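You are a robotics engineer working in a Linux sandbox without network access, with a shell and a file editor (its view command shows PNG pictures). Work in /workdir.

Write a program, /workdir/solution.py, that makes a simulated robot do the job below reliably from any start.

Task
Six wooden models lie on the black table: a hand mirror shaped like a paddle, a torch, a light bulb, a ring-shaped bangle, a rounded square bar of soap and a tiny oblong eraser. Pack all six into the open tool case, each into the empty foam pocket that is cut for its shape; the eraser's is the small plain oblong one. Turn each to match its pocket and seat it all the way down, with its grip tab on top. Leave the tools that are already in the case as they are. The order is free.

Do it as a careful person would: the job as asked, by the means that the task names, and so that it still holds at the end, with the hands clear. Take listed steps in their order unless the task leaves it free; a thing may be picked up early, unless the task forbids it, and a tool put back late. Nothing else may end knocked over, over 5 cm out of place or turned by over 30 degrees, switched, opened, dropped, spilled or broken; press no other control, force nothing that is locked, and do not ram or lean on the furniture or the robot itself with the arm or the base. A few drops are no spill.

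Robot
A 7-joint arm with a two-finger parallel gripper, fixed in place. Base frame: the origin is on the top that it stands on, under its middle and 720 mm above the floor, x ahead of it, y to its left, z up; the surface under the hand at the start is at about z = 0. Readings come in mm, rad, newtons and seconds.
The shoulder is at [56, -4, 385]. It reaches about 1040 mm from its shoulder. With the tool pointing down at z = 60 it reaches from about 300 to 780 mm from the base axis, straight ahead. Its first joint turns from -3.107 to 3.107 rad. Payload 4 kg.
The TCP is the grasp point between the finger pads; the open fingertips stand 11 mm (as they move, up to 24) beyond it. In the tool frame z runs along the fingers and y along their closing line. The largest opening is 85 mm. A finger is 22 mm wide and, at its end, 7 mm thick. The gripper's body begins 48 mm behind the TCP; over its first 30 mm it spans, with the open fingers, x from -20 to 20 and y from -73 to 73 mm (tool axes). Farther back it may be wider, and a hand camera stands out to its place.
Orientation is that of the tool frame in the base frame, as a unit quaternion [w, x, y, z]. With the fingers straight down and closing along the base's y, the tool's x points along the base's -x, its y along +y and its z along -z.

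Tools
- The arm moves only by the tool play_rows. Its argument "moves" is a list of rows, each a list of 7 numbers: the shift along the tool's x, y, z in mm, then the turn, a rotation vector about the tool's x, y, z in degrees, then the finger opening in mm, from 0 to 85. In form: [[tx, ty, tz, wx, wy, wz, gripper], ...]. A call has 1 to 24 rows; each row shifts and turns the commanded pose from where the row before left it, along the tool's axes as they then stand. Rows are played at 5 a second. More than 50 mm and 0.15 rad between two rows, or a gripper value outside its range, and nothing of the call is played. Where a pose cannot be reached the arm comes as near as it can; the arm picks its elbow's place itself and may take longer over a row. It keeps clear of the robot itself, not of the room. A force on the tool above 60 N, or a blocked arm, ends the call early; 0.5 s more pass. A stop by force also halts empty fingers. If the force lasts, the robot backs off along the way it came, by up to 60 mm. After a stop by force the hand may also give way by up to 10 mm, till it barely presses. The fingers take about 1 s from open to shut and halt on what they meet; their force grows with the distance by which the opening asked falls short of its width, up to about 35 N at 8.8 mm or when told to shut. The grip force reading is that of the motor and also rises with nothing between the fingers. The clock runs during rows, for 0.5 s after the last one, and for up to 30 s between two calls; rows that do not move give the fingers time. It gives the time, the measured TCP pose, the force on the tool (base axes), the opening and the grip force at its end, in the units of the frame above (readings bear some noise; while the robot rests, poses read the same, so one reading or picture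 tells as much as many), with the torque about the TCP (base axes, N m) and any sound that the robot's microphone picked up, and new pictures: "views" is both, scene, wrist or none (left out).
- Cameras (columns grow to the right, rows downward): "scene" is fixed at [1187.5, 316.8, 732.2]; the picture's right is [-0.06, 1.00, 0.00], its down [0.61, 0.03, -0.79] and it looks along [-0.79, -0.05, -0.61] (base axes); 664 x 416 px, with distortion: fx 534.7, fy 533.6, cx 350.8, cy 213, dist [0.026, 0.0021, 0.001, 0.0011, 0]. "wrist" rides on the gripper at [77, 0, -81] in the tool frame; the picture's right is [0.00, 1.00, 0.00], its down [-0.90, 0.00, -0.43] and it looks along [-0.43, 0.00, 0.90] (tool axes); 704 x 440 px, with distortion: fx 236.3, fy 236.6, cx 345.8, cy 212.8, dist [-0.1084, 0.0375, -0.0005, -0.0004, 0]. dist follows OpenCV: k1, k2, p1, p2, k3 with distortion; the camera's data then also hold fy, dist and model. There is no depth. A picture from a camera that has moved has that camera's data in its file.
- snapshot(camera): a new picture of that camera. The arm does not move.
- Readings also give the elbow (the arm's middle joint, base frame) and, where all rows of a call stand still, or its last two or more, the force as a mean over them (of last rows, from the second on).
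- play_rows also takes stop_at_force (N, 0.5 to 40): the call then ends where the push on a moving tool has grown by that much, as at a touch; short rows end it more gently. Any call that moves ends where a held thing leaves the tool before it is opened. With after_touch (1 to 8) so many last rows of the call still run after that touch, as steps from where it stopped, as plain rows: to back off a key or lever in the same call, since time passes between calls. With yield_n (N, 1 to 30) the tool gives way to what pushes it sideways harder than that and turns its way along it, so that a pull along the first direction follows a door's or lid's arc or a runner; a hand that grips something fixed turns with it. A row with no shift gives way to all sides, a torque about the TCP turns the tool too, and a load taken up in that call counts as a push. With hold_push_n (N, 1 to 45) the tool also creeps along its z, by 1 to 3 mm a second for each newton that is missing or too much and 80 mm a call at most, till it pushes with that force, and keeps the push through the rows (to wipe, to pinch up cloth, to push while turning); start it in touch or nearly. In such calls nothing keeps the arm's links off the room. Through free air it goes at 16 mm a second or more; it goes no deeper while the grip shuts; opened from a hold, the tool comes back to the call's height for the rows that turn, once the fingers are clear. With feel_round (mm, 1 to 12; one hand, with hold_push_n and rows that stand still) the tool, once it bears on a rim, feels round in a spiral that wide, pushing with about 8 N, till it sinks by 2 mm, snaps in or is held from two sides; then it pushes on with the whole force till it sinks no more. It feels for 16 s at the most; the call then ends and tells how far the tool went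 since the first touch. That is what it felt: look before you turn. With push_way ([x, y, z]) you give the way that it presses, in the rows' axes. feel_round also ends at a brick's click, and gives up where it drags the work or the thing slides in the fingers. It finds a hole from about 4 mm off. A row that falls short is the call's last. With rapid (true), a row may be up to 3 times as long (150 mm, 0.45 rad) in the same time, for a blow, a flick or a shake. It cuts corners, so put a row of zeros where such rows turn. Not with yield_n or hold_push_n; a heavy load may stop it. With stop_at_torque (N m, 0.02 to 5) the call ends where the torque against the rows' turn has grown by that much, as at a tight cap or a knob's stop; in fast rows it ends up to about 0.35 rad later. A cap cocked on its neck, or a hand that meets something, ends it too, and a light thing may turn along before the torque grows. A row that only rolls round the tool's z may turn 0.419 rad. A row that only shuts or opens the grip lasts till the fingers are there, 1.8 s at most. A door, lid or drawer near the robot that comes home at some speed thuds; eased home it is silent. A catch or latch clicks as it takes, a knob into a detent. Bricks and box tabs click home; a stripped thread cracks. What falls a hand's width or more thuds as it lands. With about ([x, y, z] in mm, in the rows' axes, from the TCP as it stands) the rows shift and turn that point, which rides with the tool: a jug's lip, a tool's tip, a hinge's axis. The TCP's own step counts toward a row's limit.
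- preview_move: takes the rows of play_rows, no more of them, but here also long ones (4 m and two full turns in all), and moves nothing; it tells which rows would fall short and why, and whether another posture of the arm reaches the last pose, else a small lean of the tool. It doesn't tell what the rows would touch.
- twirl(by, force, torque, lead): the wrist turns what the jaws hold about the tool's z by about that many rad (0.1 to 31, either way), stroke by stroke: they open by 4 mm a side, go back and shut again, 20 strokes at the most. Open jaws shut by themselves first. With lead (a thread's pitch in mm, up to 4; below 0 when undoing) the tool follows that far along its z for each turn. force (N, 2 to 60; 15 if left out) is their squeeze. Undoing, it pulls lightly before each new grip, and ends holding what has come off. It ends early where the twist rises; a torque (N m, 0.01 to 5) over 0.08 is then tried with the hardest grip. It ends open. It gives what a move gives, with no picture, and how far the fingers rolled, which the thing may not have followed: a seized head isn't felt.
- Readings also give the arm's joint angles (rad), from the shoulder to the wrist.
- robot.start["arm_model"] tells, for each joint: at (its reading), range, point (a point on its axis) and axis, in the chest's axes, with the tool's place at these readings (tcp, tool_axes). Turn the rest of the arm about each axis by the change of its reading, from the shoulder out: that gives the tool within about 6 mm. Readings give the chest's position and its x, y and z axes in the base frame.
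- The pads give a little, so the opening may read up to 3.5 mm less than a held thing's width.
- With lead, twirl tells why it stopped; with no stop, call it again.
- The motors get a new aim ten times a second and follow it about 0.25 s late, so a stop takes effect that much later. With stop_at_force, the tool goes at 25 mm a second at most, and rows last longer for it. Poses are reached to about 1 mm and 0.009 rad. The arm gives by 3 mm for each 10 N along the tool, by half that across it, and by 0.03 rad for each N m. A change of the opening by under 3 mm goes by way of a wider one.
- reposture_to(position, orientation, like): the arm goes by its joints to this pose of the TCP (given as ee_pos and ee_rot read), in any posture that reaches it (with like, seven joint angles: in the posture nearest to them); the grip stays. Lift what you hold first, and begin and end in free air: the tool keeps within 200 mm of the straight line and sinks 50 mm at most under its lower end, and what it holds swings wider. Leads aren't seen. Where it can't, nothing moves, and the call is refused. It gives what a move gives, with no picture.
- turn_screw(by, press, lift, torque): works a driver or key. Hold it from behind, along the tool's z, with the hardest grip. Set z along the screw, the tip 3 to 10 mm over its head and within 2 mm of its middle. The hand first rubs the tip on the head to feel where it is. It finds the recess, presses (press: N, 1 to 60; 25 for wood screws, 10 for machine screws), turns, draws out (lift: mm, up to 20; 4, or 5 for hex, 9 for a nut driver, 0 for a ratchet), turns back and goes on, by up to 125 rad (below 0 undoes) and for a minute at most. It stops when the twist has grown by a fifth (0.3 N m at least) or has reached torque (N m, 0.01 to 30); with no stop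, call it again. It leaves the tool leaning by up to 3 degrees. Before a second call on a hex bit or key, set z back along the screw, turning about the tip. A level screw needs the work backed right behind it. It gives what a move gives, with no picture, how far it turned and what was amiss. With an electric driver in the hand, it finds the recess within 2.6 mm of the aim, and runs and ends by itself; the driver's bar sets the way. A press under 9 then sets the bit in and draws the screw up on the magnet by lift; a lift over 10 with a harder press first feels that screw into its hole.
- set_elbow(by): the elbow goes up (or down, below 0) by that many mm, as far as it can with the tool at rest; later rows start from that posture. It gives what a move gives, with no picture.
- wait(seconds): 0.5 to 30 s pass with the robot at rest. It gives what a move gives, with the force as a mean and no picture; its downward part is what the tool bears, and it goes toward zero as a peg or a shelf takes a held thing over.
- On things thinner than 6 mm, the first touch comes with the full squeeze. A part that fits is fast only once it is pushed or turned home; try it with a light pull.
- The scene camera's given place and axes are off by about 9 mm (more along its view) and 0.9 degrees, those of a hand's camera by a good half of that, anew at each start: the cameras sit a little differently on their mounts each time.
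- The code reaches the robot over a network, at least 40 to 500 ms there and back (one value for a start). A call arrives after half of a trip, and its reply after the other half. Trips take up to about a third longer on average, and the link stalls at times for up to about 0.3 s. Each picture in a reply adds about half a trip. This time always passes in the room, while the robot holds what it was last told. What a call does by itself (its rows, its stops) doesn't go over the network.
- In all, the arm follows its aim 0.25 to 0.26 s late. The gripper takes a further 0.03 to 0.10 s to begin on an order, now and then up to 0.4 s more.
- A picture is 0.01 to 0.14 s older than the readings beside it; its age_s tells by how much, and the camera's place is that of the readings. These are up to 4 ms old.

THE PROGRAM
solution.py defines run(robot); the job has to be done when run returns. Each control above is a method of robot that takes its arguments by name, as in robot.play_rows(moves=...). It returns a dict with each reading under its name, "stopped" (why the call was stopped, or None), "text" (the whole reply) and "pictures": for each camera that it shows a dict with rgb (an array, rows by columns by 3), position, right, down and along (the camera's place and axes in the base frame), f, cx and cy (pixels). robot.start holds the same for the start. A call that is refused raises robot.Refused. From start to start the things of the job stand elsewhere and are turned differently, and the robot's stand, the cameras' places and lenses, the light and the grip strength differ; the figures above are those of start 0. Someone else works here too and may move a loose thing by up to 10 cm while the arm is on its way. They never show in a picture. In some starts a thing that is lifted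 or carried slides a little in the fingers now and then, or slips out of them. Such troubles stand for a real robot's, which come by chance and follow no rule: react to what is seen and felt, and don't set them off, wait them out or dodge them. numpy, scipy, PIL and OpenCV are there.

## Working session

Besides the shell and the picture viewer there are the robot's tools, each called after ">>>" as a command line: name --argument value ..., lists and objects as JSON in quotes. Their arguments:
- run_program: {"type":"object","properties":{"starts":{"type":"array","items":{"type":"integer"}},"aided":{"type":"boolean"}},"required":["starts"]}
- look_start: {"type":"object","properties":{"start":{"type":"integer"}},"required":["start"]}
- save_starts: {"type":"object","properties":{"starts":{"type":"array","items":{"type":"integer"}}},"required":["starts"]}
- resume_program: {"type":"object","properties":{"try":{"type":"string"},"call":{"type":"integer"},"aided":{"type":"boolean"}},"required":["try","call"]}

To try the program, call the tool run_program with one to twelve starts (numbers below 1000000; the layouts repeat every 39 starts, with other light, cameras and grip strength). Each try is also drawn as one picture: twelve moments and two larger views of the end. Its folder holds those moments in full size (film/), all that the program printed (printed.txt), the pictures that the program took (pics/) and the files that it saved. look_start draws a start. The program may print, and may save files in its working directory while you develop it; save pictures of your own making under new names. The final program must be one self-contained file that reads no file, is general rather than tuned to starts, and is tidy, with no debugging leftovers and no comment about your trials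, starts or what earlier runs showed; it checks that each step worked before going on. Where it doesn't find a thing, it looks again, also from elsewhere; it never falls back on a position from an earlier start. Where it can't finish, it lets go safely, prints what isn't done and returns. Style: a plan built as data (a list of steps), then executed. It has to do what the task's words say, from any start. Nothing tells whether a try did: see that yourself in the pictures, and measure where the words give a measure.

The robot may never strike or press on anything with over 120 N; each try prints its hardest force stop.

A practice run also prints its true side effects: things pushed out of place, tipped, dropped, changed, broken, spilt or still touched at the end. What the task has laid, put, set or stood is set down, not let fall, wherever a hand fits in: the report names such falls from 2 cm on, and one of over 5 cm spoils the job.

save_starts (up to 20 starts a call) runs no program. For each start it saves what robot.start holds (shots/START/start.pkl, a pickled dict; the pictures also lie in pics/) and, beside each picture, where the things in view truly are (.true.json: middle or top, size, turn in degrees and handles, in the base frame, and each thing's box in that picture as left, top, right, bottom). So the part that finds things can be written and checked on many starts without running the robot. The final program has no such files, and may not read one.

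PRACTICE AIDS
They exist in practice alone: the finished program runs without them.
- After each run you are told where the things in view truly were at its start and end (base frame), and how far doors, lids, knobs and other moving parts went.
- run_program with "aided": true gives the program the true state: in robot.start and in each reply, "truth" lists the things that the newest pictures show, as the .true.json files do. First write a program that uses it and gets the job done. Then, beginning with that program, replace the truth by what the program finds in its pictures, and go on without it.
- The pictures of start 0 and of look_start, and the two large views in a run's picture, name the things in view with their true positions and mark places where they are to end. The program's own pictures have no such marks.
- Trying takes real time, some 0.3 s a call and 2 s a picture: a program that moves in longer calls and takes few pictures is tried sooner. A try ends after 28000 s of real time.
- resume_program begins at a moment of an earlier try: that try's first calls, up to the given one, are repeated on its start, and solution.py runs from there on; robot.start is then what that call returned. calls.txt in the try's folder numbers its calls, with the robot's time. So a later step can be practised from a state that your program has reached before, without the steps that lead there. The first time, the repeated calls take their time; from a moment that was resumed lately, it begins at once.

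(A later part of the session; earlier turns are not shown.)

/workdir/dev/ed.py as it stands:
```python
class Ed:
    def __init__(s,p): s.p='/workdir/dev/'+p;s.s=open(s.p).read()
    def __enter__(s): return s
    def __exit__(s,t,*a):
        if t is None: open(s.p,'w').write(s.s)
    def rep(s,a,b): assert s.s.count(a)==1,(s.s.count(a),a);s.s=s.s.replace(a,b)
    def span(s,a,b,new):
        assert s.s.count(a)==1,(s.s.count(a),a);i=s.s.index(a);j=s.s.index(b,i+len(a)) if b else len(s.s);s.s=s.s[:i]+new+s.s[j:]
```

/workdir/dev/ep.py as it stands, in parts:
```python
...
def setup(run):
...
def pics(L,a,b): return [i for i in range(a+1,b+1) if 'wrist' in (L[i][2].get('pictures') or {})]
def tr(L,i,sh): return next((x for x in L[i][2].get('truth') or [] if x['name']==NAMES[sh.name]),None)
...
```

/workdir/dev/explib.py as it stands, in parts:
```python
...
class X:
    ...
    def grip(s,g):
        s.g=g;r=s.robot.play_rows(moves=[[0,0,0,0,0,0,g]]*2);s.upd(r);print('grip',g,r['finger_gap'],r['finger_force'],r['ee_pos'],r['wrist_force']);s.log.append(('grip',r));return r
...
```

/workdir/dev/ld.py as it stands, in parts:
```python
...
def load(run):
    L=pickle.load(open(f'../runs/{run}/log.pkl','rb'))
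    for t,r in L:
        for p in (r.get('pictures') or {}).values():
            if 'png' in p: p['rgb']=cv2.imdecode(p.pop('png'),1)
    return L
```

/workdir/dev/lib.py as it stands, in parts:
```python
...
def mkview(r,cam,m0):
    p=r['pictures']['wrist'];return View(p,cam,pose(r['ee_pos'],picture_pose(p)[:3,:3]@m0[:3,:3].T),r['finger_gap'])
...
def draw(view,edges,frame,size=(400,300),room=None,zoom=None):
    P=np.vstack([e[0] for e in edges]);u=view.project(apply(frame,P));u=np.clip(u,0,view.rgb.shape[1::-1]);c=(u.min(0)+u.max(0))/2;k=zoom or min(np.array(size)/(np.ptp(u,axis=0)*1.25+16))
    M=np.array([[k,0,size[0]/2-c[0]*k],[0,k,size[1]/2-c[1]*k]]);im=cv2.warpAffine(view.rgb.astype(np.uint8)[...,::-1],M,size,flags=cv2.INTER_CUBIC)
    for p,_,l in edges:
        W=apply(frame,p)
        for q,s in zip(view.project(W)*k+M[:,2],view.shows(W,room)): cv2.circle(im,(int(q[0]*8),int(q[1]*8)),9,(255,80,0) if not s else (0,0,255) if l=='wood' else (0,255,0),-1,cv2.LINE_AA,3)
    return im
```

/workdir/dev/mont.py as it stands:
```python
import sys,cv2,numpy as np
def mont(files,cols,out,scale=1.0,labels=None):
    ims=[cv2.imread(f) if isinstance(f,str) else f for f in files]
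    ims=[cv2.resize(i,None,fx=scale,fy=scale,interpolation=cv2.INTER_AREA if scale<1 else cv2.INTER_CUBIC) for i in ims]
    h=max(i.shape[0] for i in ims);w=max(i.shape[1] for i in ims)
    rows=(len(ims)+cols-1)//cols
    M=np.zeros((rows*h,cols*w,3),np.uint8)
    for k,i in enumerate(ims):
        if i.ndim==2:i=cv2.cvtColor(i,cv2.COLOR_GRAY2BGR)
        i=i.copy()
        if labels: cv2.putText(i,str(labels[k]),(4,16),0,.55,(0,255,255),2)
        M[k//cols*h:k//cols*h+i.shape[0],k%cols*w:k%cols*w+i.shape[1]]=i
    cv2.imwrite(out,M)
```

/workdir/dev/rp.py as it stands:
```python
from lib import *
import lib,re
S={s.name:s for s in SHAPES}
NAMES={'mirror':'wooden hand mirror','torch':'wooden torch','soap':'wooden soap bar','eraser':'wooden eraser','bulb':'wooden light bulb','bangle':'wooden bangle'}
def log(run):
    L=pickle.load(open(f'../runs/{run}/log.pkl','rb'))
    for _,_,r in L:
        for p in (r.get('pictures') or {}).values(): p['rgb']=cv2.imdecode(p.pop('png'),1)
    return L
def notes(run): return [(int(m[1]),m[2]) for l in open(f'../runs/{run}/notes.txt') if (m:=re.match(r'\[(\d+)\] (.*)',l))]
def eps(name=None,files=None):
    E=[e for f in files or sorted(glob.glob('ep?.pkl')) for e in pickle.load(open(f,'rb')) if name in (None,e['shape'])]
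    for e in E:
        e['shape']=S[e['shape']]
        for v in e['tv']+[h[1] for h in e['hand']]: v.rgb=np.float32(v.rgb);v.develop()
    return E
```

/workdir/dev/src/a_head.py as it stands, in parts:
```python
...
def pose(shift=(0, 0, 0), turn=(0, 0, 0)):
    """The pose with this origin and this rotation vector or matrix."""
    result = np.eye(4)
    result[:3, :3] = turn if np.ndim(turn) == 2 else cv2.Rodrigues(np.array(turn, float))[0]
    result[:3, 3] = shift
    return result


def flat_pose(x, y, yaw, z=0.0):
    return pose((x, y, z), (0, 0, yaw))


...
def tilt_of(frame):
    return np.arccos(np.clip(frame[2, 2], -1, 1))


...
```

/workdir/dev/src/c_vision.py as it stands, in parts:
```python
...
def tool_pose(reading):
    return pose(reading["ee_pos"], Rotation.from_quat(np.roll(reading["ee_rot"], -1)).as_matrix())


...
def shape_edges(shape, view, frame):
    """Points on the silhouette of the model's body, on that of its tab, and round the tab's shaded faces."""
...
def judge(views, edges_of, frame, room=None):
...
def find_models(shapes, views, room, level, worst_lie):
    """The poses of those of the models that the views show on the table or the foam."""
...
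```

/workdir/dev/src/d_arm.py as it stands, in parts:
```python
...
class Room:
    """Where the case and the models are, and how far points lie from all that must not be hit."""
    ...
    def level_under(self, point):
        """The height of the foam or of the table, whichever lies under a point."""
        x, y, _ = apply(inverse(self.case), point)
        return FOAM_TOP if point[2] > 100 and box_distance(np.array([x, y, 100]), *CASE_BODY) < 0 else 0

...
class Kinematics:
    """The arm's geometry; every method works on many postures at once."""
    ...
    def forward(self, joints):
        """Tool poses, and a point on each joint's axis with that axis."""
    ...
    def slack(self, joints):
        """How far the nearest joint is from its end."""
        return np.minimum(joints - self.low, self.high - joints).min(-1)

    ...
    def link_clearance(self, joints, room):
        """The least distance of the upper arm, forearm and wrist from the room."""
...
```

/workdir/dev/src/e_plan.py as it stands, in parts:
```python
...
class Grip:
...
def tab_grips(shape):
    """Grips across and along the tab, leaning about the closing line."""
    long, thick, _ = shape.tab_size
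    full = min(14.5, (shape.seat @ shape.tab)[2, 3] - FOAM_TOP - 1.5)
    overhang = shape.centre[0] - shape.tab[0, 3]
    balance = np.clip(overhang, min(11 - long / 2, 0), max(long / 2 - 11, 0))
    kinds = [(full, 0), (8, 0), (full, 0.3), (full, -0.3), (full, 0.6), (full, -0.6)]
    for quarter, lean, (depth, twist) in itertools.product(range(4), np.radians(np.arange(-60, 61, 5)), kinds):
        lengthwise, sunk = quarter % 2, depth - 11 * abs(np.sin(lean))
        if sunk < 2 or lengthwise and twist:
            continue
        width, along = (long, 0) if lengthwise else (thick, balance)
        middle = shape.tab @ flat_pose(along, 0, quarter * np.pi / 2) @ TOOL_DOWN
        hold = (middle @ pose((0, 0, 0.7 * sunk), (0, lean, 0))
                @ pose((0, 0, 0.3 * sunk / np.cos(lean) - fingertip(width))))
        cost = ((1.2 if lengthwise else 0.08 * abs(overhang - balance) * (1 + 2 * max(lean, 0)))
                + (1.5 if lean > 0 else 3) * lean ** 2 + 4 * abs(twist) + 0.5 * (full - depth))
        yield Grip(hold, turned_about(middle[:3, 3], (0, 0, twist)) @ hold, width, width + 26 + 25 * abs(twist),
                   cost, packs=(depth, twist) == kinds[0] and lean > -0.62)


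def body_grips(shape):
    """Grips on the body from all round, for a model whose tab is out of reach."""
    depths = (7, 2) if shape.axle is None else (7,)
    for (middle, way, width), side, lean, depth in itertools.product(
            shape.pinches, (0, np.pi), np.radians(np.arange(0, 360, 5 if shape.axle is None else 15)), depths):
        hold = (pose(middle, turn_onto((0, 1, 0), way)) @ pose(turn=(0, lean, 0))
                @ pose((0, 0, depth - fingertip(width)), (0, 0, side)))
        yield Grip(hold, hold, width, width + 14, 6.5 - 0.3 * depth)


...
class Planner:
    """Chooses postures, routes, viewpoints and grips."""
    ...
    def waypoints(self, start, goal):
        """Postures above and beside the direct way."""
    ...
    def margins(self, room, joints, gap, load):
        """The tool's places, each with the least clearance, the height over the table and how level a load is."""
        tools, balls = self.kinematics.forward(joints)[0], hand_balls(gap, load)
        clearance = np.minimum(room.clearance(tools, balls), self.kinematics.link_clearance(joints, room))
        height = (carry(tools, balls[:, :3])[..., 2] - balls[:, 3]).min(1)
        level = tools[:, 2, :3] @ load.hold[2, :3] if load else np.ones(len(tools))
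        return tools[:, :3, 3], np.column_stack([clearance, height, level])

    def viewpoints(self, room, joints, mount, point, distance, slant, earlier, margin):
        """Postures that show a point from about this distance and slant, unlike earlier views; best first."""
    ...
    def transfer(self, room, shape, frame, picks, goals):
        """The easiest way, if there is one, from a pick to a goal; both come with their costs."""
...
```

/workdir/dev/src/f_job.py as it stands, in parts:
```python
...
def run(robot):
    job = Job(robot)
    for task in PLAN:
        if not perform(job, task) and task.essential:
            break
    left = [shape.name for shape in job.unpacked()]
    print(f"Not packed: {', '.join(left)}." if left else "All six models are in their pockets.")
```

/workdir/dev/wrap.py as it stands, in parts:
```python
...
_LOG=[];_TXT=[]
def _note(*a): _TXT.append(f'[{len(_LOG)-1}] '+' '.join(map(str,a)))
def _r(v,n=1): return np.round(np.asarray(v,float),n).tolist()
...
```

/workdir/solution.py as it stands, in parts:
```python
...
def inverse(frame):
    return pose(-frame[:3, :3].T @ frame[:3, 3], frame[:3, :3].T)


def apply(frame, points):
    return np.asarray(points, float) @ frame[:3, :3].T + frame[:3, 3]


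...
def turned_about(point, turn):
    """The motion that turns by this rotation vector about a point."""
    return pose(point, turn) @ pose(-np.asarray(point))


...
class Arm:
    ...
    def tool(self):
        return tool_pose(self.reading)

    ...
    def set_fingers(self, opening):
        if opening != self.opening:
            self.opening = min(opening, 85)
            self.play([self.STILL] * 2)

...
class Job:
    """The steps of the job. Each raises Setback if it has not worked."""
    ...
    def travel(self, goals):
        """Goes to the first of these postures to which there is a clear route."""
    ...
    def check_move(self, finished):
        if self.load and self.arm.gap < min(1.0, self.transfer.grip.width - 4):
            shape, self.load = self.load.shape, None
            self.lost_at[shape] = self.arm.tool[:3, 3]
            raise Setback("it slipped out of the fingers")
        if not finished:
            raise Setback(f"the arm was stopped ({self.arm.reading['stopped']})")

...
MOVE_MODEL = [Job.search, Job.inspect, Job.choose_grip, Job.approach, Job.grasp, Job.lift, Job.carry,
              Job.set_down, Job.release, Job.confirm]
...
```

```bash
cd /workdir/dev; export OMP_NUM_THREADS=1 OPENBLAS_NUM_THREADS=1; python - <<'E'
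from ed import Ed
with Ed('src/e_plan.py') as e:
    e.span("        cost = ((1.2 if lengthwise","def body_grips",'''        lever = 0 if lengthwise else abs(overhang - balance)
        cost = (1.2 * lengthwise + 0.09 * lever + (1.5 if lean > 0 else 3) * lean ** 2 + 4 * abs(twist)
                + 0.5 * (full - depth))
        # A model that hangs off the side of the pads may swing, which a leaning hand's camera cannot see.
        packs = (depth, twist) == kinds[0] and -0.62 < lean < (0.2 if lever > 8 else 1.1)
        yield Grip(hold, turned_about(middle[:3, 3], (0, 0, twist)) @ hold, width, width + 26 + 25 * abs(twist),
                   cost, packs)


''')
E
cat > drop.py <<'E'

# ======================================================================= development: own drops, to practise recovery
_carry=Job.carry;_DROPPED=set();_RNG=[]
def carry_and_drop(job,shape):
    if shape in _DROPPED or job.transfer.goal[2,3]<100: return _carry(job,shape)
    if not _RNG: _RNG.append(np.random.default_rng(int(abs(_LOG[0][2]['pictures']['scene']['position'][0])*1000)))
    _DROPPED.add(shape)
    route=job.planner.route(job.room,job.arm.joints,job.transfer.hover,job.arm.gap,job.load)
    path=np.vstack([np.linspace(a,b,2+int(np.abs(b-a).max()/.05)) for a,b in itertools.pairwise(route)])
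    job.travel([path[int(_RNG[0].uniform(.25,1)*(len(path)-1))]])
    _note('DROP',shape.name,_r(apply(inverse(job.room.case),job.arm.tool[:3,3]),0))
    job.arm.set_fingers(job.transfer.grip.width+12);job.arm.set_fingers(0);job.check_move(True)
carry_and_drop.__name__='carry'
MOVE_MODEL[MOVE_MODEL.index(_carry)]=carry_and_drop
_print=print
def print(*a):
    if 'slipped' not in str(a[0]): _print(*a)
E
cat > build.sh <<'E'
#!/bin/bash
cd /workdir/dev; cat src/*.py > ../solution.py; [ "$1" = final ] || cat wrap.py $1 >> ../solution.py; cd ..; python -c "import solution"; rm -rf __pycache__; wc -l solution.py
E
python t3.py 10 13 23 25 26 | sed -E 's#/[0-9]{3}##g'; ./build.sh drop.py
```

```text
10 0 bul:S-0 tor:S50* tor:S10 mir:E50 soa:E50 ban:S-0 era:S-25 7
13 0 bul:S-0 tor:S45* tor:E-0 mir:S40>120 soa:S-0 ban:S-0 era:S-5 5
23 0 bul:S-10 tor:S50* tor:E-5 mir:S-0 soa:E20 ban:S-0 era:S-5 7
25 0 bul:S-0 tor:S50* tor:E-0 mir:S-15 soa:S5 ban:S-0 era:S-5 6
26 0 bul:S-0 tor:E50* tor:S10 mir:S35tw>170* mir:S-10 soa:E15 ban:S-0 era:S-35 20
1769 solution.py
```

>>> run_program --starts '[1,2,7,14]' --aided true

```text
start 1: the program ran to its end; ended at 991 s after 446 calls; force stops 0; side effects: torch was dropped, not set down; picture: runs/007_start1/film.png
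truly, at the start (base frame, mm): wooden hand mirror middle [566.0, 466.0, 18.0], turned 152.0 degrees; mirror pocket top [494.0, 3.0, 189.0], turned 0.0 degrees; wooden bangle middle [32.0, 386.0, 16.0], turned -162.0 degrees; bangle pocket top [486.0, 98.0, 191.0], turned 60.0 degrees; wooden eraser middle [302.0, 728.0, 16.0], turned 77.0 degrees; eraser pocket top [404.0, 53.0, 193.0], turned -90.0 degrees; wooden soap bar middle [203.0, 743.0, 20.0], turned -119.0 degrees; soap pocket top [580.0, 99.0, 185.0], turned -90.0 degrees; wooden light bulb middle [219.0, 515.0, 38.0], turned 131.0 degrees; bulb pocket top [571.0, 179.0, 165.0], turned -128.0 degrees; wooden torch middle [407.0, 783.0, 29.0], turned 90.0 degrees; torch pocket top [642.0, 256.0, 173.0], turned 180.0 degrees; near case latch middle [333.0, 376.0, 168.0], turned to 176.0 degrees (shut 0.0, open 176.0); wooden screwdriver middle [376.0, 255.0, 205.0], turned 180.0 degrees; large wooden spanner middle [388.0, 182.0, 211.0], turned 1.0 degrees; near stay arm middle [188.0, 6.0, 262.0], turned to -0.0 degrees (shut -4.0, open 175.0)
truly, at the end (base frame, mm): wooden hand mirror middle [494.0, 2.0, 207.0], turned 0.0 degrees; mirror pocket top [494.0, 3.0, 189.0], turned 0.0 degrees; wooden bangle middle [485.0, 98.0, 207.0], turned 60.0 degrees; bangle pocket top [486.0, 98.0, 191.0], turned 60.0 degrees; wooden eraser middle [404.0, 53.0, 208.0], turned -90.0 degrees; eraser pocket top [404.0, 53.0, 193.0], turned -90.0 degrees; wooden soap bar middle [579.0, 98.0, 204.0], turned 0.0 degrees; soap pocket top [580.0, 99.0, 185.0], turned -90.0 degrees; wooden light bulb middle [571.0, 177.0, 203.0], turned -128.0 degrees; bulb pocket top [571.0, 179.0, 165.0], turned -128.0 degrees; wooden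 torch middle [553.0, 390.0, 28.0], turned 177.0 degrees; torch pocket top [642.0, 256.0, 173.0], turned 180.0 degrees; wooden screwdriver middle [376.0, 255.0, 205.0], turned 180.0 degrees; near case latch middle [333.0, 376.0, 168.0], turned to 176.0 degrees (shut 0.0, open 176.0); large wooden spanner middle [388.0, 182.0, 211.0], turned 1.0 degrees; wooden perfume bottle middle [307.0, 46.0, 209.0], turned 92.0 degrees
truly, parts that move: near case latch turns from 0 (shut) to 176 (open) degrees: 176 at the start, 176 to 176 on the way, 176 at the end; near stay arm turns from -4 (shut) to 175 (open) degrees: -0 at the start, -0 to -0 on the way, -0 at the end; far case latch turns from 0 (shut) to 176 (open) degrees: 176 at the start, 176 to 176 on the way, 176 at the end; tool case lid turns from 0 (shut) to 94 (open) degrees: 93.9 at the start, 93.9 to 93.9 on the way, 93.9 at the end
pack the torch: no grip on it can be reached
pack the torch: no grip on it can be reached
Not packed: torch.

start 2: the program ran to its end; ended at 2194 s after 816 calls; force stops 0; side effects: torch was dropped, not set down; bangle was dropped, not set down; picture: runs/007_start2/film.png
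truly, at the start (base frame, mm): wooden hand mirror middle [421.0, 266.0, 18.0], turned 123.0 degrees; mirror pocket top [736.0, -37.0, 189.0], turned 45.0 degrees; wooden bangle middle [268.0, -137.0, 16.0], turned -39.0 degrees; bangle pocket top [664.0, 24.0, 191.0], turned 105.0 degrees; wooden eraser middle [33.0, 392.0, 16.0], turned -70.0 degrees; eraser pocket top [637.0, -65.0, 193.0], turned -45.0 degrees; wooden soap bar middle [123.0, 440.0, 20.0], turned 122.0 degrees; soap pocket top [729.0, 92.0, 185.0], turned -45.0 degrees; wooden light bulb middle [18.0, 259.0, 38.0], turned 162.0 degrees; wooden torch middle [296.0, 455.0, 29.0], turned 24.0 degrees; torch pocket top [662.0, 246.0, 173.0], turned -135.0 degrees; large wooden spanner middle [534.0, 14.0, 211.0], turned 46.0 degrees; wooden screwdriver middle [474.0, 57.0, 205.0], turned -135.0 degrees; near case latch middle [358.0, 112.0, 168.0], turned to 176.0 degrees (shut 0.0, open 176.0); wooden perfume bottle middle [573.0, -139.0, 209.0], turned 137.0 degrees; near stay arm middle [517.0, -251.0, 262.0], turned to -0.0 degrees (shut -4.0, open 175.0)
truly, at the end (base frame, mm): wooden hand mirror middle [736.0, -38.0, 207.0], turned 45.0 degrees; mirror pocket top [736.0, -37.0, 189.0], turned 45.0 degrees; wooden bangle middle [363.0, 376.0, 35.0], turned -74.0 degrees; bangle pocket top [664.0, 24.0, 191.0], turned 105.0 degrees; wooden eraser middle [636.0, -65.0, 208.0], turned -45.0 degrees; eraser pocket top [637.0, -65.0, 193.0], turned -45.0 degrees; wooden soap bar middle [728.0, 93.0, 204.0], turned 135.0 degrees; soap pocket top [729.0, 92.0, 185.0], turned -45.0 degrees; wooden light bulb middle [190.0, 555.0, 22.0], turned 151.0 degrees; bulb pocket top [666.0, 142.0, 165.0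], turned -83.0 degrees; wooden torch middle [521.0, 509.0, 18.0], turned 100.0 degrees; torch pocket top [662.0, 246.0, 173.0], turned -135.0 degrees; wooden screwdriver middle [474.0, 57.0, 205.0], turned -135.0 degrees; large wooden spanner middle [534.0, 14.0, 211.0], turned 46.0 degrees; near case latch middle [358.0, 112.0, 168.0], turned to 176.0 degrees (shut 0.0, open 176.0); far case latch middle [613.0, 367.0, 168.0], turned to 176.0 degrees (shut 0.0, open 176.0)
truly, parts that move: near case latch turns from 0 (shut) to 176 (open) degrees: 176 at the start, 176 to 176 on the way, 176 at the end; near stay arm turns from -4 (shut) to 175 (open) degrees: -0 at the start, -0 to -0 on the way, -0 at the end; near stay link turns from 0 (shut) to 178 (open) degrees: -0 at the start, -0 to -0 on the way, -0 at the end; far case latch turns from 0 (shut) to 176 (open) degrees: 176 at the start, 176 to 176 on the way, 176 at the end; tool case lid turns from 0 (shut) to 94 (open) degrees: 93.9 at the start, 93.9 to 93.9 on the way, 93.9 at the end
pack the bulb: it has been moved
pack the bulb: it has been moved
pack the bulb: it has been moved
pack the bulb: it has been moved
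pack the bulb: it has been moved
pack the bulb: it has been moved
pack the torch: the fingers shut to 35 mm instead of 31 mm
pack the torch: the fingers shut to 34 mm instead of 31 mm
pack the torch: the fingers shut to 35 mm instead of 31 mm
pack the torch: the fingers shut to 35 mm instead of 31 mm
pack the torch: the fingers shut to 35 mm instead of 31 mm
pack the torch: the fingers shut to 34 mm instead of 31 mm
pack the torch: the fingers shut to 35 mm instead of 31 mm
pack the bangle: no grip on it can be reached
pack the bulb: it has been moved
pack the bulb: it has been moved
pack the bulb: it has been moved
pack the bulb: it has been moved
pack the bulb: it has been moved
pack the bulb: it has been moved
pack the bulb: it has been moved
pack the bulb: it has been moved
pack the torch: the fingers shut to 35 mm instead of 31 mm
pack the torch: the fingers shut to 35 mm instead of 31 mm
pack the torch: the fingers shut to 35 mm instead of 31 mm
pack the torch: the fingers shut to 35 mm instead of 31 mm
pack the torch: the fingers shut to 35 mm instead of 31 mm
pack the torch: the fingers shut to 35 mm instead of 31 mm
pack the torch: the fingers shut to 35 mm instead of 31 mm
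pack the torch: the fingers shut to 35 mm instead of 31 mm
pack the bangle: no grip on it can be reached
Not packed: bulb, torch, bangle.

start 7: the program ran to its end; ended at 238 s after 91 calls; force stops 0; side effects: none; picture: runs/007_start7/film.png
truly, at the start (base frame, mm): wooden hand mirror middle [465.0, 390.0, 18.0], turned 120.0 degrees; mirror pocket top [494.0, -47.0, 189.0], turned 0.0 degrees; wooden bangle middle [30.0, 636.0, 16.0], turned -3.0 degrees; bangle pocket top [486.0, 48.0, 191.0], turned 60.0 degrees; wooden eraser middle [232.0, 597.0, 16.0], turned 115.0 degrees; eraser pocket top [404.0, 3.0, 193.0], turned -90.0 degrees; wooden soap bar middle [498.0, 712.0, 20.0], turned -173.0 degrees; soap pocket top [580.0, 49.0, 185.0], turned -90.0 degrees; wooden light bulb middle [218.0, 390.0, 38.0], turned -32.0 degrees; bulb pocket top [571.0, 129.0, 165.0], turned -128.0 degrees; wooden torch middle [435.0, 589.0, 29.0], turned -6.0 degrees; torch pocket top [642.0, 206.0, 173.0], turned 180.0 degrees; wooden screwdriver middle [376.0, 205.0, 205.0], turned 180.0 degrees; large wooden spanner middle [388.0, 132.0, 211.0], turned 1.0 degrees; near case latch middle [333.0, 326.0, 168.0], turned to 176.0 degrees (shut 0.0, open 176.0); wooden perfume bottle middle [307.0, -4.0, 209.0], turned 92.0 degrees
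truly, at the end (base frame, mm): wooden hand mirror middle [465.0, 389.0, 18.0], turned 120.0 degrees; mirror pocket top [494.0, -47.0, 189.0], turned 0.0 degrees; wooden bangle middle [30.0, 636.0, 16.0], turned -3.0 degrees; bangle pocket top [486.0, 48.0, 191.0], turned 60.0 degrees; wooden eraser middle [232.0, 597.0, 16.0], turned 115.0 degrees; eraser pocket top [404.0, 3.0, 193.0], turned -90.0 degrees; wooden soap bar middle [498.0, 712.0, 20.0], turned -173.0 degrees; soap pocket top [580.0, 49.0, 185.0], turned -90.0 degrees; wooden light bulb middle [224.0, 441.0, 38.0], turned -91.0 degrees; bulb pocket top [571.0, 129.0, 165.0], turned -128.0 degrees; wooden torch middle [438.0, 645.0, 18.0], turned 0.0 degrees; torch pocket top [642.0, 206.0, 173.0], turned 180.0 degrees; near case latch middle [333.0, 326.0, 168.0], turned to 176.0 degrees (shut 0.0, open 176.0); wooden screwdriver middle [376.0, 205.0, 205.0], turned 180.0 degrees; large wooden spanner middle [388.0, 132.0, 211.0], turned 1.0 degrees; wooden perfume bottle middle [307.0, -4.0, 209.0], turned 92.0 degrees
truly, parts that move: near case latch turns from 0 (shut) to 176 (open) degrees: 176 at the start, 176 to 176 on the way, 176 at the end; far case latch turns from 0 (shut) to 176 (open) degrees: 176 at the start, 176 to 176 on the way, 176 at the end
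pack the bulb: the arm finds no clear way
pack the torch: the arm finds no clear way
pack the mirror: the arm finds no clear way
pack the soap: the arm finds no clear way
pack the bangle: the arm finds no clear way
pack the eraser: the arm finds no clear way
check the case: the arm finds no clear way
check the case: the arm finds no clear way
check the case: the arm finds no clear way
pack the bulb: the arm finds no clear way
pack the torch: the arm finds no clear way
pack the mirror: the arm finds no clear way
pack the soap: the arm finds no clear way
pack the bangle: the arm finds no clear way
pack the eraser: the arm finds no clear way
withdraw: the arm finds no clear way
withdraw: the arm finds no clear way
withdraw: the arm finds no clear way
Not packed: bulb, torch, mirror, soap, bangle, eraser.

start 14: the program ran to its end; ended at 941 s after 555 calls; force stops 0; side effects: mirror is still touched; picture: runs/007_start14/film.png
truly, at the start (base frame, mm): wooden hand mirror middle [489.0, 206.0, 18.0], turned -130.0 degrees; mirror pocket top [494.0, -246.0, 189.0], turned 0.0 degrees; wooden bangle middle [72.0, 267.0, 16.0], turned -72.0 degrees; bangle pocket top [486.0, -152.0, 191.0], turned 60.0 degrees; wooden eraser middle [202.0, 524.0, 16.0], turned -82.0 degrees; eraser pocket top [404.0, -197.0, 193.0], turned -90.0 degrees; wooden soap bar middle [258.0, 332.0, 20.0], turned -5.0 degrees; soap pocket top [580.0, -151.0, 185.0], turned -90.0 degrees; wooden light bulb middle [300.0, 197.0, 38.0], turned -52.0 degrees; bulb pocket top [571.0, -71.0, 165.0], turned -128.0 degrees; wooden torch middle [435.0, 510.0, 29.0], turned 166.0 degrees; torch pocket top [642.0, 6.0, 173.0], turned 180.0 degrees; near case latch middle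 [333.0, 126.0, 168.0], turned to 176.0 degrees (shut 0.0, open 176.0); wooden screwdriver middle [376.0, 5.0, 205.0], turned 180.0 degrees
truly, at the end (base frame, mm): wooden hand mirror middle [486.0, 284.0, 51.0], turned -128.0 degrees; mirror pocket top [494.0, -246.0, 189.0], turned 0.0 degrees; wooden bangle middle [72.0, 267.0, 16.0], turned -72.0 degrees; bangle pocket top [486.0, -152.0, 191.0], turned 60.0 degrees; wooden eraser middle [202.0, 524.0, 16.0], turned -82.0 degrees; eraser pocket top [404.0, -197.0, 193.0], turned -90.0 degrees; wooden soap bar middle [258.0, 332.0, 20.0], turned -5.0 degrees; soap pocket top [580.0, -151.0, 185.0], turned -90.0 degrees; wooden light bulb middle [575.0, -4.0, 216.0], turned -124.0 degrees; bulb pocket top [571.0, -71.0, 165.0], turned -128.0 degrees; wooden torch middle [647.0, 79.0, 237.0], turned 178.0 degrees; torch pocket top [642.0, 6.0, 173.0], turned -180.0 degrees; near case latch middle [333.0, 126.0, 168.0], turned to 176.0 degrees (shut 0.0, open 176.0); far case latch middle [693.0, 126.0, 168.0], turned to 176.0 degrees (shut 0.0, open 176.0); wooden screwdriver middle [376.0, 5.0, 205.0], turned 180.0 degrees; large wooden spanner middle [388.0, -68.0, 211.0], turned 1.0 degrees
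truly, parts that move: near case latch turns from 0 (shut) to 176 (open) degrees: 176 at the start, 176 to 176 on the way, 176 at the end; far case latch turns from 0 (shut) to 176 (open) degrees: 176 at the start, 176 to 176 on the way, 176 at the end
pack the bulb: no grip on it can be reached
pack the torch: it does not go all the way down
pack the torch: it does not go all the way down
pack the torch: it does not go all the way down
pack the torch: it does not go all the way down
pack the torch: it does not go all the way down
pack the torch: it does not go all the way down
pack the torch: it does not go all the way down
fine(*a,**k);_LAST[0]=f.score;return f
  File "solution.py", line 578, in refine
    if (found := find_edges(view, frame, edges_of(view, frame), reach, room))]
                                         ~~~~~~~~^^^^^^^^^^^^^
  File "solution.py", line 651, in silhouette
    return shape_edges(shape, view, frame)[:2]
           ~~~~~~~~~~~^^^^^^^^^^^^^^^^^^^^
  File "solution.py", line 493, in shape_edges
    outer, on_tab = mask[row, column] == 0, np.arange(len(points))[::-1] < len(rims[-1][0])
                    ~~~~^^^^^^^^^^^^^
IndexError: index 444 is out of bounds for axis 1 with size 444
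```

```bash
cd /workdir/dev; cat > nt.sh <<'E'
#!/bin/bash
# nt.sh run [from to] : compact notes
awk -v a=${2:-0} -v b=${3:-99999} '{n=substr($1,2)+0; if(n>=a&&n<=b) print}' /workdir/runs/$1/notes.txt | grep -vE "recover|search .* cpu=0.0|align|stopped play_rows touch" | sed -E 's/t=[0-9]+ cpu=[0-3]\.[0-9] ?//; s/t=[0-9]+ cpu/cpu/; s/ready.*//; s/\.0\b//g; s/, / /g; s/measure_load/ml/; s/est-true //; s/twist=0 //; s/esc=\[0 0 45\] //; s/choose_grip/grip/' | cut -c1-150
E
chmod +x nt.sh; for s in 1 2 7 14; do echo == $s; ./nt.sh 007_start$s | grep -E "DROP|inspect|grip |SETBACK|search" | awk '/DROP/{on=7} on>0{print;on--}' | sed -E 's/ z \[.*//; s/\[[-0-9. ]*\] yaw [-0-9.]*//' | head -42; done
```

```text
== 1
[47] DROP bulb [-9 258 364]
[55] search bulb 
[60] inspect bulb cpu=15.2  tilt 109/110 true [500 285 226]
[60] grip bulb w=56 lean=9 goal=[-216 385 20] tilt=82 
[88] inspect bulb cpu=6.6  tilt 135.3/72 true [252 496 27]
[88] grip bulb w=56 lean=9 goal=[-216 385 20] tilt=82 
[115] inspect bulb cpu=5.9  tilt 2.3/2 true [262 492 38]
[184] DROP torch [76 303 332]
[193] search torch cpu=9.1 
[202] inspect torch  tilt 23.5/20 true [604 398 33]
[202] SETBACK grip no grip on it can be reached
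[208] inspect mirror  tilt 0.1/0 true [567 466 18]
[208] grip mirror w=7 lean=-5 esc=[-50 0 45] goal=[-6 -97 189] tilt=0 
[223] DROP mirror [102 136 322]
[231] search mirror 
[237] inspect mirror cpu=15.2  tilt 14/14 true [603 198 257]
[237] grip mirror w=7 lean=10 esc=[0 0 47] goal=[-6 -97 189] tilt=0 
[269] inspect soap cpu=6.1  tilt 0/0 true [203 743 20]
[269] grip soap w=7 lean=15 goal=[80 -1 185] tilt=0 
[280] DROP soap [80 71 332]
[288] search soap 
[293] inspect soap cpu=12.3  tilt 36.5/36 true [582 100 219]
[293] grip soap w=36 lean=20 esc=[0 0 67] goal=[80 -1 185] tilt=0 
[322] inspect bangle cpu=7.9  tilt 0/0 true [32 386 16]
[322] grip bangle w=7 lean=-0 goal=[-14 -2 191] tilt=0 
[335] DROP bangle [-84 237 384]
[343] search bangle cpu=17.2 
[351] inspect bangle  tilt 13/12 true [462 331 232]
[351] grip bangle w=7 lean=-0 goal=[-14 -2 191] tilt=0 
[381] inspect eraser  tilt 0/0 true [302 728 16]
[381] grip eraser w=22 lean=15 goal=[-96 -47 193] tilt=0 
[391] DROP eraser [-23 384 252]
[398] search eraser cpu=11.4 
[405] inspect eraser cpu=4.4  tilt 0/0 true [476 482 16]
[405] grip eraser w=5 lean=-0 goal=[-96 -47 193] tilt=0 
[443] inspect torch  tilt 18.2/20 true [553 390 28]
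[443] SETBACK grip no grip on it can be reached
== 2
[46] DROP bulb [-182 604 189]
[53] search bulb cpu=24.9 
[59] inspect bulb cpu=7.8  tilt 114.4/74 true [70 414 27]
[59] grip bulb w=56 lean=-7 goal=[64 695 20] tilt=82 
[90] inspect bulb cpu=5.9  tilt 91.9/93 true [190 555 22]
[90] grip bulb w=26 lean=50 goal=[71 79 165] tilt=0 
[100] SETBACK approach it has been moved
[200] DROP torch [163 327 335]
[210] search torch cpu=9.8 
[217] inspect torch  tilt 114.2/117 true [539 511 18]
[217] grip torch w=31 lean=-3 goal=[195 589 20] tilt=86 
[225] SETBACK grasp the fingers shut to 35 mm instead of 31 mm
[232] inspect torch  tilt 115.2/117 true [536 511 18]
[232] grip torch w=31 lean=6 goal=[195 589 20] tilt=86 
[339] DROP mirror [86 19 316]
[347] search mirror 
[353] inspect mirror  tilt 0.2/0 true [698 74 227]
[353] grip mirror w=7 lean=15 esc=[0 0 47] goal=[-6 -97 189] tilt=0 
[382] inspect soap cpu=8.7  tilt 0/0 true [122 445 20]
[382] grip soap w=7 lean=5 goal=[80 -1 185] tilt=0 
[397] DROP soap [117 188 331]
[405] search soap 
[411] inspect soap cpu=5.3  tilt 0.3/0 true [624 250 228]
[411] grip soap w=7 lean=5 esc=[0 0 46] goal=[80 -1 185] tilt=0 
[441] inspect bangle cpu=4.7  tilt 0.1/0 true [268 -137 16]
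[441] grip bangle w=7 lean=-20 goal=[-14 -2 191] tilt=0 
[452] DROP bangle [-346 37 334]
[462] search bangle 
[467] inspect bangle cpu=4.7  tilt 163.5/164 true [154 -216 7]
[467] grip bangle w=68 lean=55 goal=[6 396 39] tilt=90 
[497] inspect bangle cpu=8.9  tilt 89.7/90 true [363 376 35]
[497] SETBACK grip no grip on it can be reached
[505] inspect eraser cpu=6.9  tilt 0/0 true [-19 371 16]
== 7
[50] DROP bulb [-117 355 365]
[58] search bulb cpu=10.8 
[64] inspect bulb cpu=5  tilt 75.7/74 true [456 546 27]
[64] grip bulb cpu=12.9 w=26 lean=-50 goal=[-280 391 0] tilt=0 
[91] SETBACK inspect the arm finds no clear way
[91] SETBACK inspect the arm finds no clear way
[91] SETBACK inspect the arm finds no clear way
== 14
[45] DROP bulb [46 177 374]
[54] search bulb 
[59] inspect bulb cpu=8  tilt 125/49 true [570 -3 227]
[59] SETBACK grip no grip on it can be reached
[66] inspect torch  tilt 0.5/0 true [435 510 29]
[66] grip torch w=50 lean=15 goal=[142 156 173] tilt=0 
[76] DROP torch [157 219 347]
[84] search torch 
[89] inspect torch  tilt 0.3/0 true [649 72 237]
[89] grip torch w=50 lean=15 goal=[142 156 173] tilt=0 
[155] inspect torch cpu=37.7  tilt 0.2/0 true [648 72 237]
[155] grip torch w=50 lean=15 goal=[142 156 173] tilt=0 
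[219] inspect torch cpu=35.2  tilt 0.3/0 true [648 73 237]
```

View /workdir/runs/007_start14/film.png

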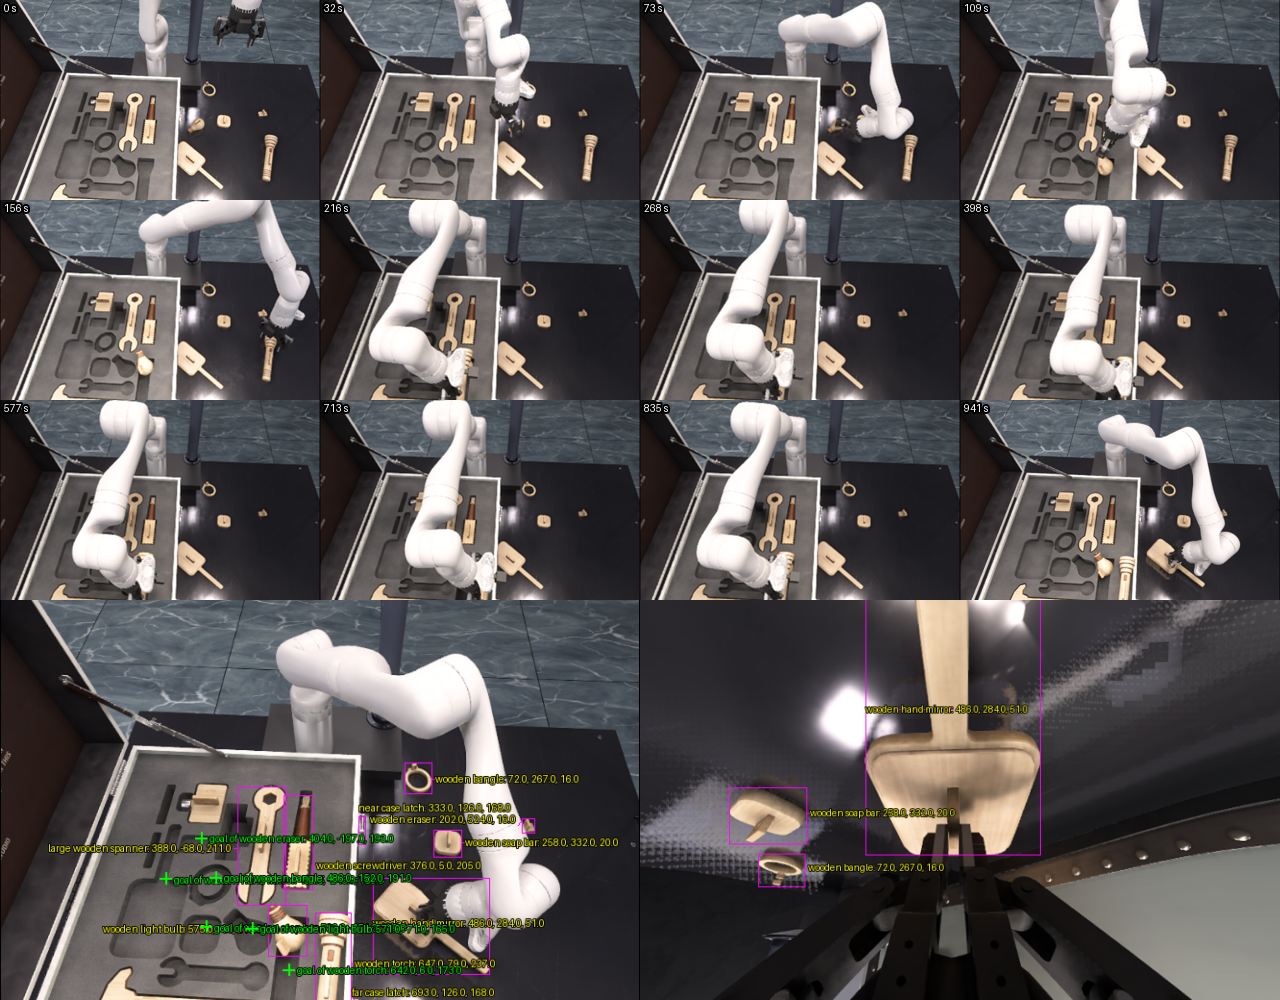

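```bash
cd /workdir/dev; export OMP_NUM_THREADS=1 OPENBLAS_NUM_THREADS=1; cat > t13.py <<'E'
"""t13 run:call:shape ... : replay the inspection that ended at that call and draw it"""
from ep import *
import sys
C={};ims=[];labs=[]
def insp(run,i):
    L,N,m0,cam,case=C.get(run) or C.setdefault(run,setup(run))
    prev=max(k for k,t in N if k<i and t.split()[0] not in('REFUSED','QERR','SOUND','stopped'))
    return [mkview(L[k][2],cam,m0) for k in pics(L,prev,i)],Room(case),L
if __name__=='__main__':
  for a in sys.argv[1:]:
    run,i,n,*more=a.split(':');sh=S[n];V,room,L=insp(run,int(i));t=tr(L,int(i),sh)
    F=find_models([sh],V,room,room.level_under(np.array(t['centre'])),TIPPED if t['centre'][2]<100 else ASKEW).get(sh,pose(t['centre']))
    V+=[mkview(L[int(k)][2],C[run][3],C[run][2]) for k in more]
    for v in V: ims.append(draw(v,shape_edges(sh,v,F),F,(300,240),room));labs.append(f"{run[9:]}:{i} {np.degrees(tilt_of(F)):.0f}/{t['tilt']} {judge([v],partial(shape_edges,sh),F,room).score:.2f}")
  mont(ims,5,'m1.png',1,labs)
E
python t13.py 007_start1:88:bulb 007_start2:59:bulb 007_start14:59:bulb 007_start2:90:bulb:100 007_start2:217:torch 007_start2:497:bangle 007_start1:202:torch; ./nt.sh 007_start7 64 91
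```

```text
[64] inspect bulb cpu=5 [-0.1 0.2 0.8] yaw -0.6 tilt 75.7/74 true [456 546 27] z [-19 72]
[64] grip bulb cpu=12.9 w=26 lean=-50 goal=[-280 391 0] tilt=0 
[71] approach bulb [-0.2 0.2 0.8] yaw -0.6 tilt 75.9/74 true [456 546 27] z [-19 72]
[73] grasp bulb (26.2 39.8 [0.4 -0.9 -0.1])
[75] ml  ([-0.6 0 0.1 0.1 -0.1 -0.3] '[-0.1 0.4 1.4] yaw -1.2 tilt 75.6/74 true [456 546 71] z [26 117]' 26.2 '0.92/0.7')
[77] REFUSED reposture_to it found no way there; nothing moved
[79] REFUSED reposture_to it found no way there; nothing moved
[81] REFUSED reposture_to it found no way there; nothing moved
[83] ml  ([-0.9 -0.5 0.2 -0.3 -0.1 -0.4] '[-0.5 0.2 0.1] yaw 1.1 tilt 0.1/2 true [222 441 83] z [43 123]' 26.2 '0.37/0.7')
[85] ml  ([-0.7 -0.5 0.1 -0.2 -0.1 -0.3] '[-1.3 -0.6 -0.2] yaw 0.4 tilt 0.1/2 true [222 443 46] z [6 86]' 26.2 '0.32/0.7')
[88] lower  ([-0.2 0 1.2 -0 -0.1 0.1] [-0.1 -0.1 0.6])
[90] confirm bulb ('[-1.2 -1 -7] yaw 0.9 tilt 0.2/2 true [222 443 46] z [6 86]' 'seat' [-0.2 0 1.2 -0 -0.1 0.1] 0.31)
[91] SETBACK inspect the arm finds no clear way
[91] SETBACK inspect the arm finds no clear way
[91] SETBACK inspect the arm finds no clear way
[91] SETBACK inspect the arm finds no clear way
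[91] SETBACK inspect the arm finds no clear way
[91] SETBACK inspect the arm finds no clear way
[91] SETBACK review the arm finds no clear way
[91] SETBACK review the arm finds no clear way
[91] SETBACK review the arm finds no clear way
[91] SETBACK inspect the arm finds no clear way
[91] SETBACK inspect the arm finds no clear way
[91] SETBACK inspect the arm finds no clear way
[91] SETBACK inspect the arm finds no clear way
[91] SETBACK inspect the arm finds no clear way
[91] SETBACK inspect the arm finds no clear way
```

View /workdir/dev/m1.png

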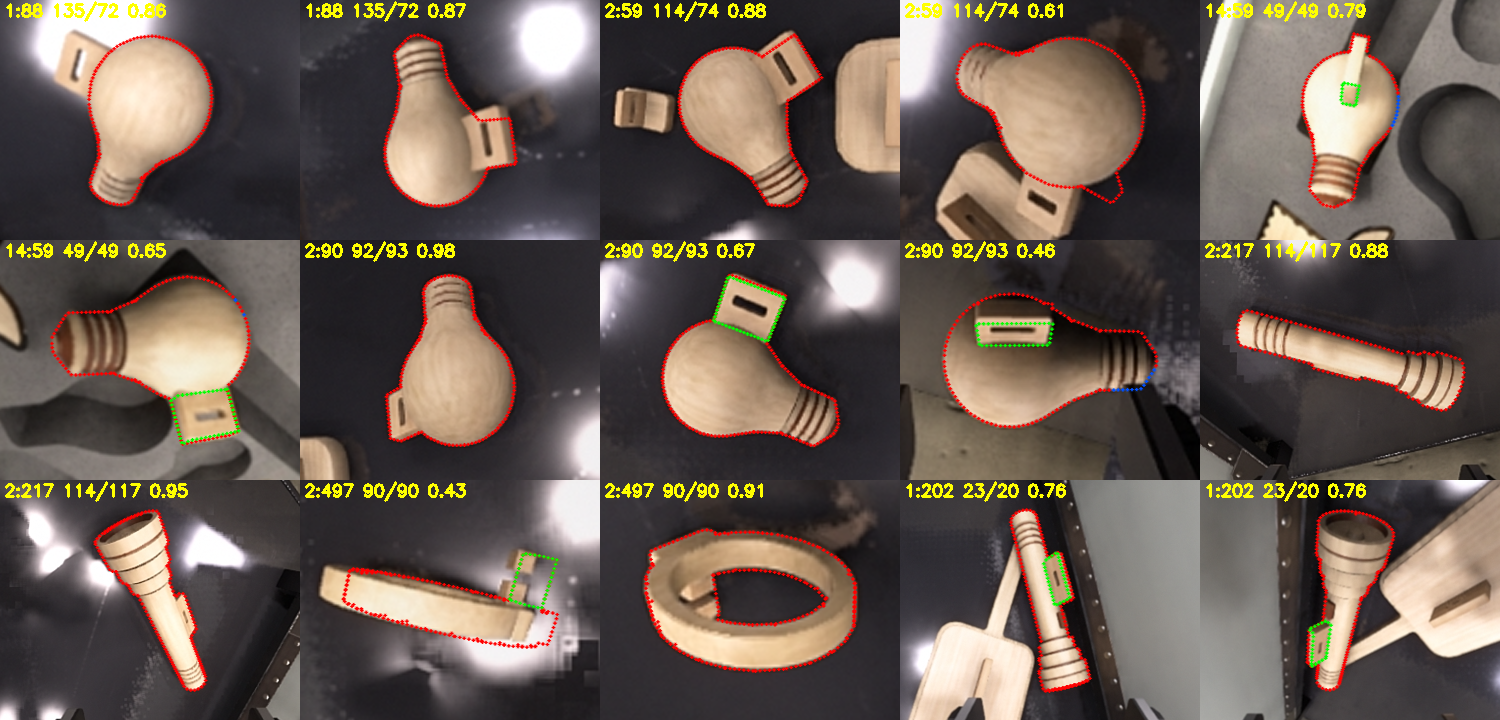

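```bash
cd /workdir/dev; export OMP_NUM_THREADS=1 OPENBLAS_NUM_THREADS=1; cat > t9.py <<'E'
from ep import *
L,N,m0,cam,case=setup('007_start7');K=Kinematics(L[0][2]);P=Planner(K)
room=Room(case,{S['bulb']:flat_pose(222,443,np.radians(-91))})
for i in range(75,92):
    n,k,r=L[i]
    if 'like' in k: print(i,'like',np.array(k['like']),np.round(k['position']))
    if 'joint angles' not in r or i in range(83,91): continue
    q=np.array(r['joint angles']);print(i,n[:5],q,np.round(r['ee_pos']),P.margins(room,q[None],85,None)[1][0].round(),K.link_clearance(q[None],room).round(),K.slack(q).round(2))
print(K.low,K.high,K.forward(q[None])[1][0].round(),tool_pose(r))
V=P.viewpoints(room,q,cam.mount,np.array([222,443,30]),205,.5,[],25)
print(V[:60:5][:3]);W=P.waypoints(q,V[0]);print(len(W));print(P.margins(room,np.linspace(q,W[0],8),85,None)[1])
E
python t9.py; grep -c REFUSED ../runs/00[567]*/notes.txt
```

```text
75 play_ [ 0.72  1.    0.03  1.49  2.05 -0.51 -0.81] [477. 516.  99.] [49. 73.  1.] [80.] 1.01
76 like [ 0.72  0.85  0.03  1.49  2.05 -0.51 -0.81] [504. 539. 200.]
76 repos [ 0.73  0.85  0.05  1.49  2.04 -0.51 -0.8 ] [503. 540. 199.] [ 95. 167.   1.] [126.] 1.02
77 like [ 1.06  0.79 -0.15  1.66  1.64  0.14 -0.4 ] [360. 632. 208.]
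78 play_ [ 1.2   0.78  0.08  1.66  1.87  0.01 -0.72] [360. 633. 208.] [ 97. 169.   1.] [97.] 0.87
79 like [ 1.4   0.73 -0.33  1.82  1.23  0.79  0.  ] [188. 530. 194.]
80 play_ [ 2.29  1.    1.15  1.85  2.33 -0.52 -1.42] [189. 530. 194.] [-79. 161.   1.] [-79.] 0.68
81 like [ 1.55  1.   -0.35  1.96  1.5   1.19 -0.08] [205. 444. 126.]
82 play_ [ 2.51  1.37  1.16  2.    2.46 -0.39 -1.36] [205. 444. 126.] [-37.  96.   1.] [-37.] 0.53
91 play_ [ 2.52  1.36  1.15  2.03  2.44 -0.36 -1.36] [205. 434. 124.] [-36.  94.   1.] [-36.] 0.5
[-3.05 -2.2  -3.05  0.2  -3.05 -2.04 -3.05] [3.05 2.2  3.05 2.53 3.05 2.04 3.05] [[  60.    0.  256.]
 [  63.    5.  385.]
 [-100.  130.  429.]
 [-270.  248.  467.]
 [-112.  341.  367.]
 [ -31.  389.  319.]
 [  97.  413.  213.]] [[ -0.65   0.01   0.76 205.2 ]
 [  0.18   0.97   0.14 433.5 ]
 [ -0.74   0.23  -0.63 124.4 ]
 [  0.     0.     0.     1.  ]]
[[ 1.74  0.79  0.    1.91  0.82  0.75 -1.31]
 [ 1.77  1.04  0.35  1.27  0.07  1.25 -1.22]
 [ 1.77  1.06  0.    1.38  0.57  1.22 -1.85]]
91
[[-36.1   94.48   1.  ]
 [-35.51 100.26   1.  ]
 [-34.9  106.03   1.  ]
 [-34.29 111.77   1.  ]
 [-33.66 117.49   1.  ]
 [-33.02 123.18   1.  ]
 [-32.53 128.84   1.  ]
 [-32.42 134.48   1.  ]]
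../runs/005_start0/notes.txt:0
../runs/006_start10/notes.txt:0
../runs/006_start12/notes.txt:2
../runs/006_start26/notes.txt:0
../runs/006_start4/notes.txt:0
../runs/006_start5/notes.txt:1
../runs/006_start9/notes.txt:0
../runs/007_start1/notes.txt:1
../runs/007_start14/notes.txt:0
../runs/007_start2/notes.txt:0
../runs/007_start7/notes.txt:5
```

```bash
cd /workdir/dev; export OMP_NUM_THREADS=1 OPENBLAS_NUM_THREADS=1; cat > t9.py <<'E'
from rp import *
ok=[]
for run in sorted(glob.glob('../runs/00[567]*')):
    L=pickle.load(open(run+'/log.pkl','rb'));K=Kinematics(L[0][2]);prev=None
    t=next(x for l in L[:14] for x in l[2].get('truth') or [] if x['name']=='mirror pocket')
    room=Room(flat_pose(*t['top'][:2],np.radians(t['yaw']))@flat_pose(6,96.8,0))
    for i,(n,k,r) in enumerate(L):
        if n=='reposture_to':
            a=np.array(prev['joint angles']);b=np.array(k['like']);Q=np.linspace(a,b,12);T=K.forward(Q)[0]
            row=(run[12:],i,a,b,np.round(k['position']),round(prev['finger_gap']),round(min(T[0,2,3],T[-1,2,3])-T[:,2,3].min()),Planner(K).margins(room,Q,85,None)[1][:,0].min().round())
            if 'refused' in r: print(*row,r['refused'][:22])
            else: ok.append(row)
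        if 'joint angles' in r: prev=r
print(len(ok));B=np.array([r[3] for r in ok]);print(B.min(0),B.max(0),(B[:,0]>1.3).sum())
E
python t9.py; python - <<'E'
import sys;sys.path.insert(0,'/workdir/dev')
from mont import mont
import glob
f=sorted(glob.glob('/workdir/runs/007_start7/film/*'));print(len(f),f[-3:])
mont([f[0],f[10],f[11]],3,'/workdir/dev/m1.png',.75)
E
```

```text
start12 32 [ 1.6   0.51 -0.26  1.43  0.34  1.27  0.18] [ 1.59  0.36 -0.28  1.64  0.25  1.18  0.88] [  5. 428. 347.] 85 0 32.0 it found no way there;
start12 34 [ 1.48  0.38 -0.44  1.64  0.32  1.19  0.82] [ 1.55  0.22 -0.35  1.84  0.2   1.1   1.55] [ -9. 361. 345.] 85 0 26.0 it found no way there;
start5 24 [ 1.12  0.41  0.13  1.85  0.    1.32 -2.64] [ 1.7   0.27  0.    2.06  0.32  1.23 -2.65] [120. 232. 301.] 85 0 27.0 it found no way there;
start1 28 [ 1.57  0.46 -0.3   1.57  0.34  1.12  0.76] [ 1.55  0.36 -0.35  1.68  0.25  1.12  1.55] [-11. 421. 336.] 85 0 38.0 it found no way there;
start7 27 [ 1.64  0.61 -0.2   1.29  0.36  1.33 -0.34] [ 1.62  0.45 -0.26  1.52  0.28  1.24  0.4 ] [  5. 456. 342.] 85 0 30.0 it found no way there;
start7 29 [ 1.51  0.47 -0.44  1.52  0.37  1.26  0.32] [ 1.58  0.29 -0.35  1.75  0.21  1.16  1.14] [-18. 378. 343.] 85 0 27.0 it found no way there;
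start7 77 [ 0.73  0.85  0.05  1.49  2.04 -0.51 -0.8 ] [ 1.06  0.79 -0.15  1.66  1.64  0.14 -0.4 ] [360. 632. 208.] 26 0 94.0 it found no way there;
start7 79 [ 1.2   0.78  0.08  1.66  1.87  0.01 -0.72] [ 1.4   0.73 -0.33  1.82  1.23  0.79  0.  ] [188. 530. 194.] 26 0 81.0 it found no way there;
start7 81 [ 2.29  1.    1.15  1.85  2.33 -0.52 -1.42] [ 1.55  1.   -0.35  1.96  1.5   1.19 -0.08] [205. 444. 126.] 26 33 -79.0 it found no way there;
1899
[-2.17 -0.36 -1.15  0.28 -2.56 -1.6  -2.75] [1.78 1.53 0.7  2.37 2.62 1.97 2.67] 217
12 ['/workdir/runs/007_start7/film/09_186s.png', '/workdir/runs/007_start7/film/10_210s.png', '/workdir/runs/007_start7/film/11_238s.png']
```

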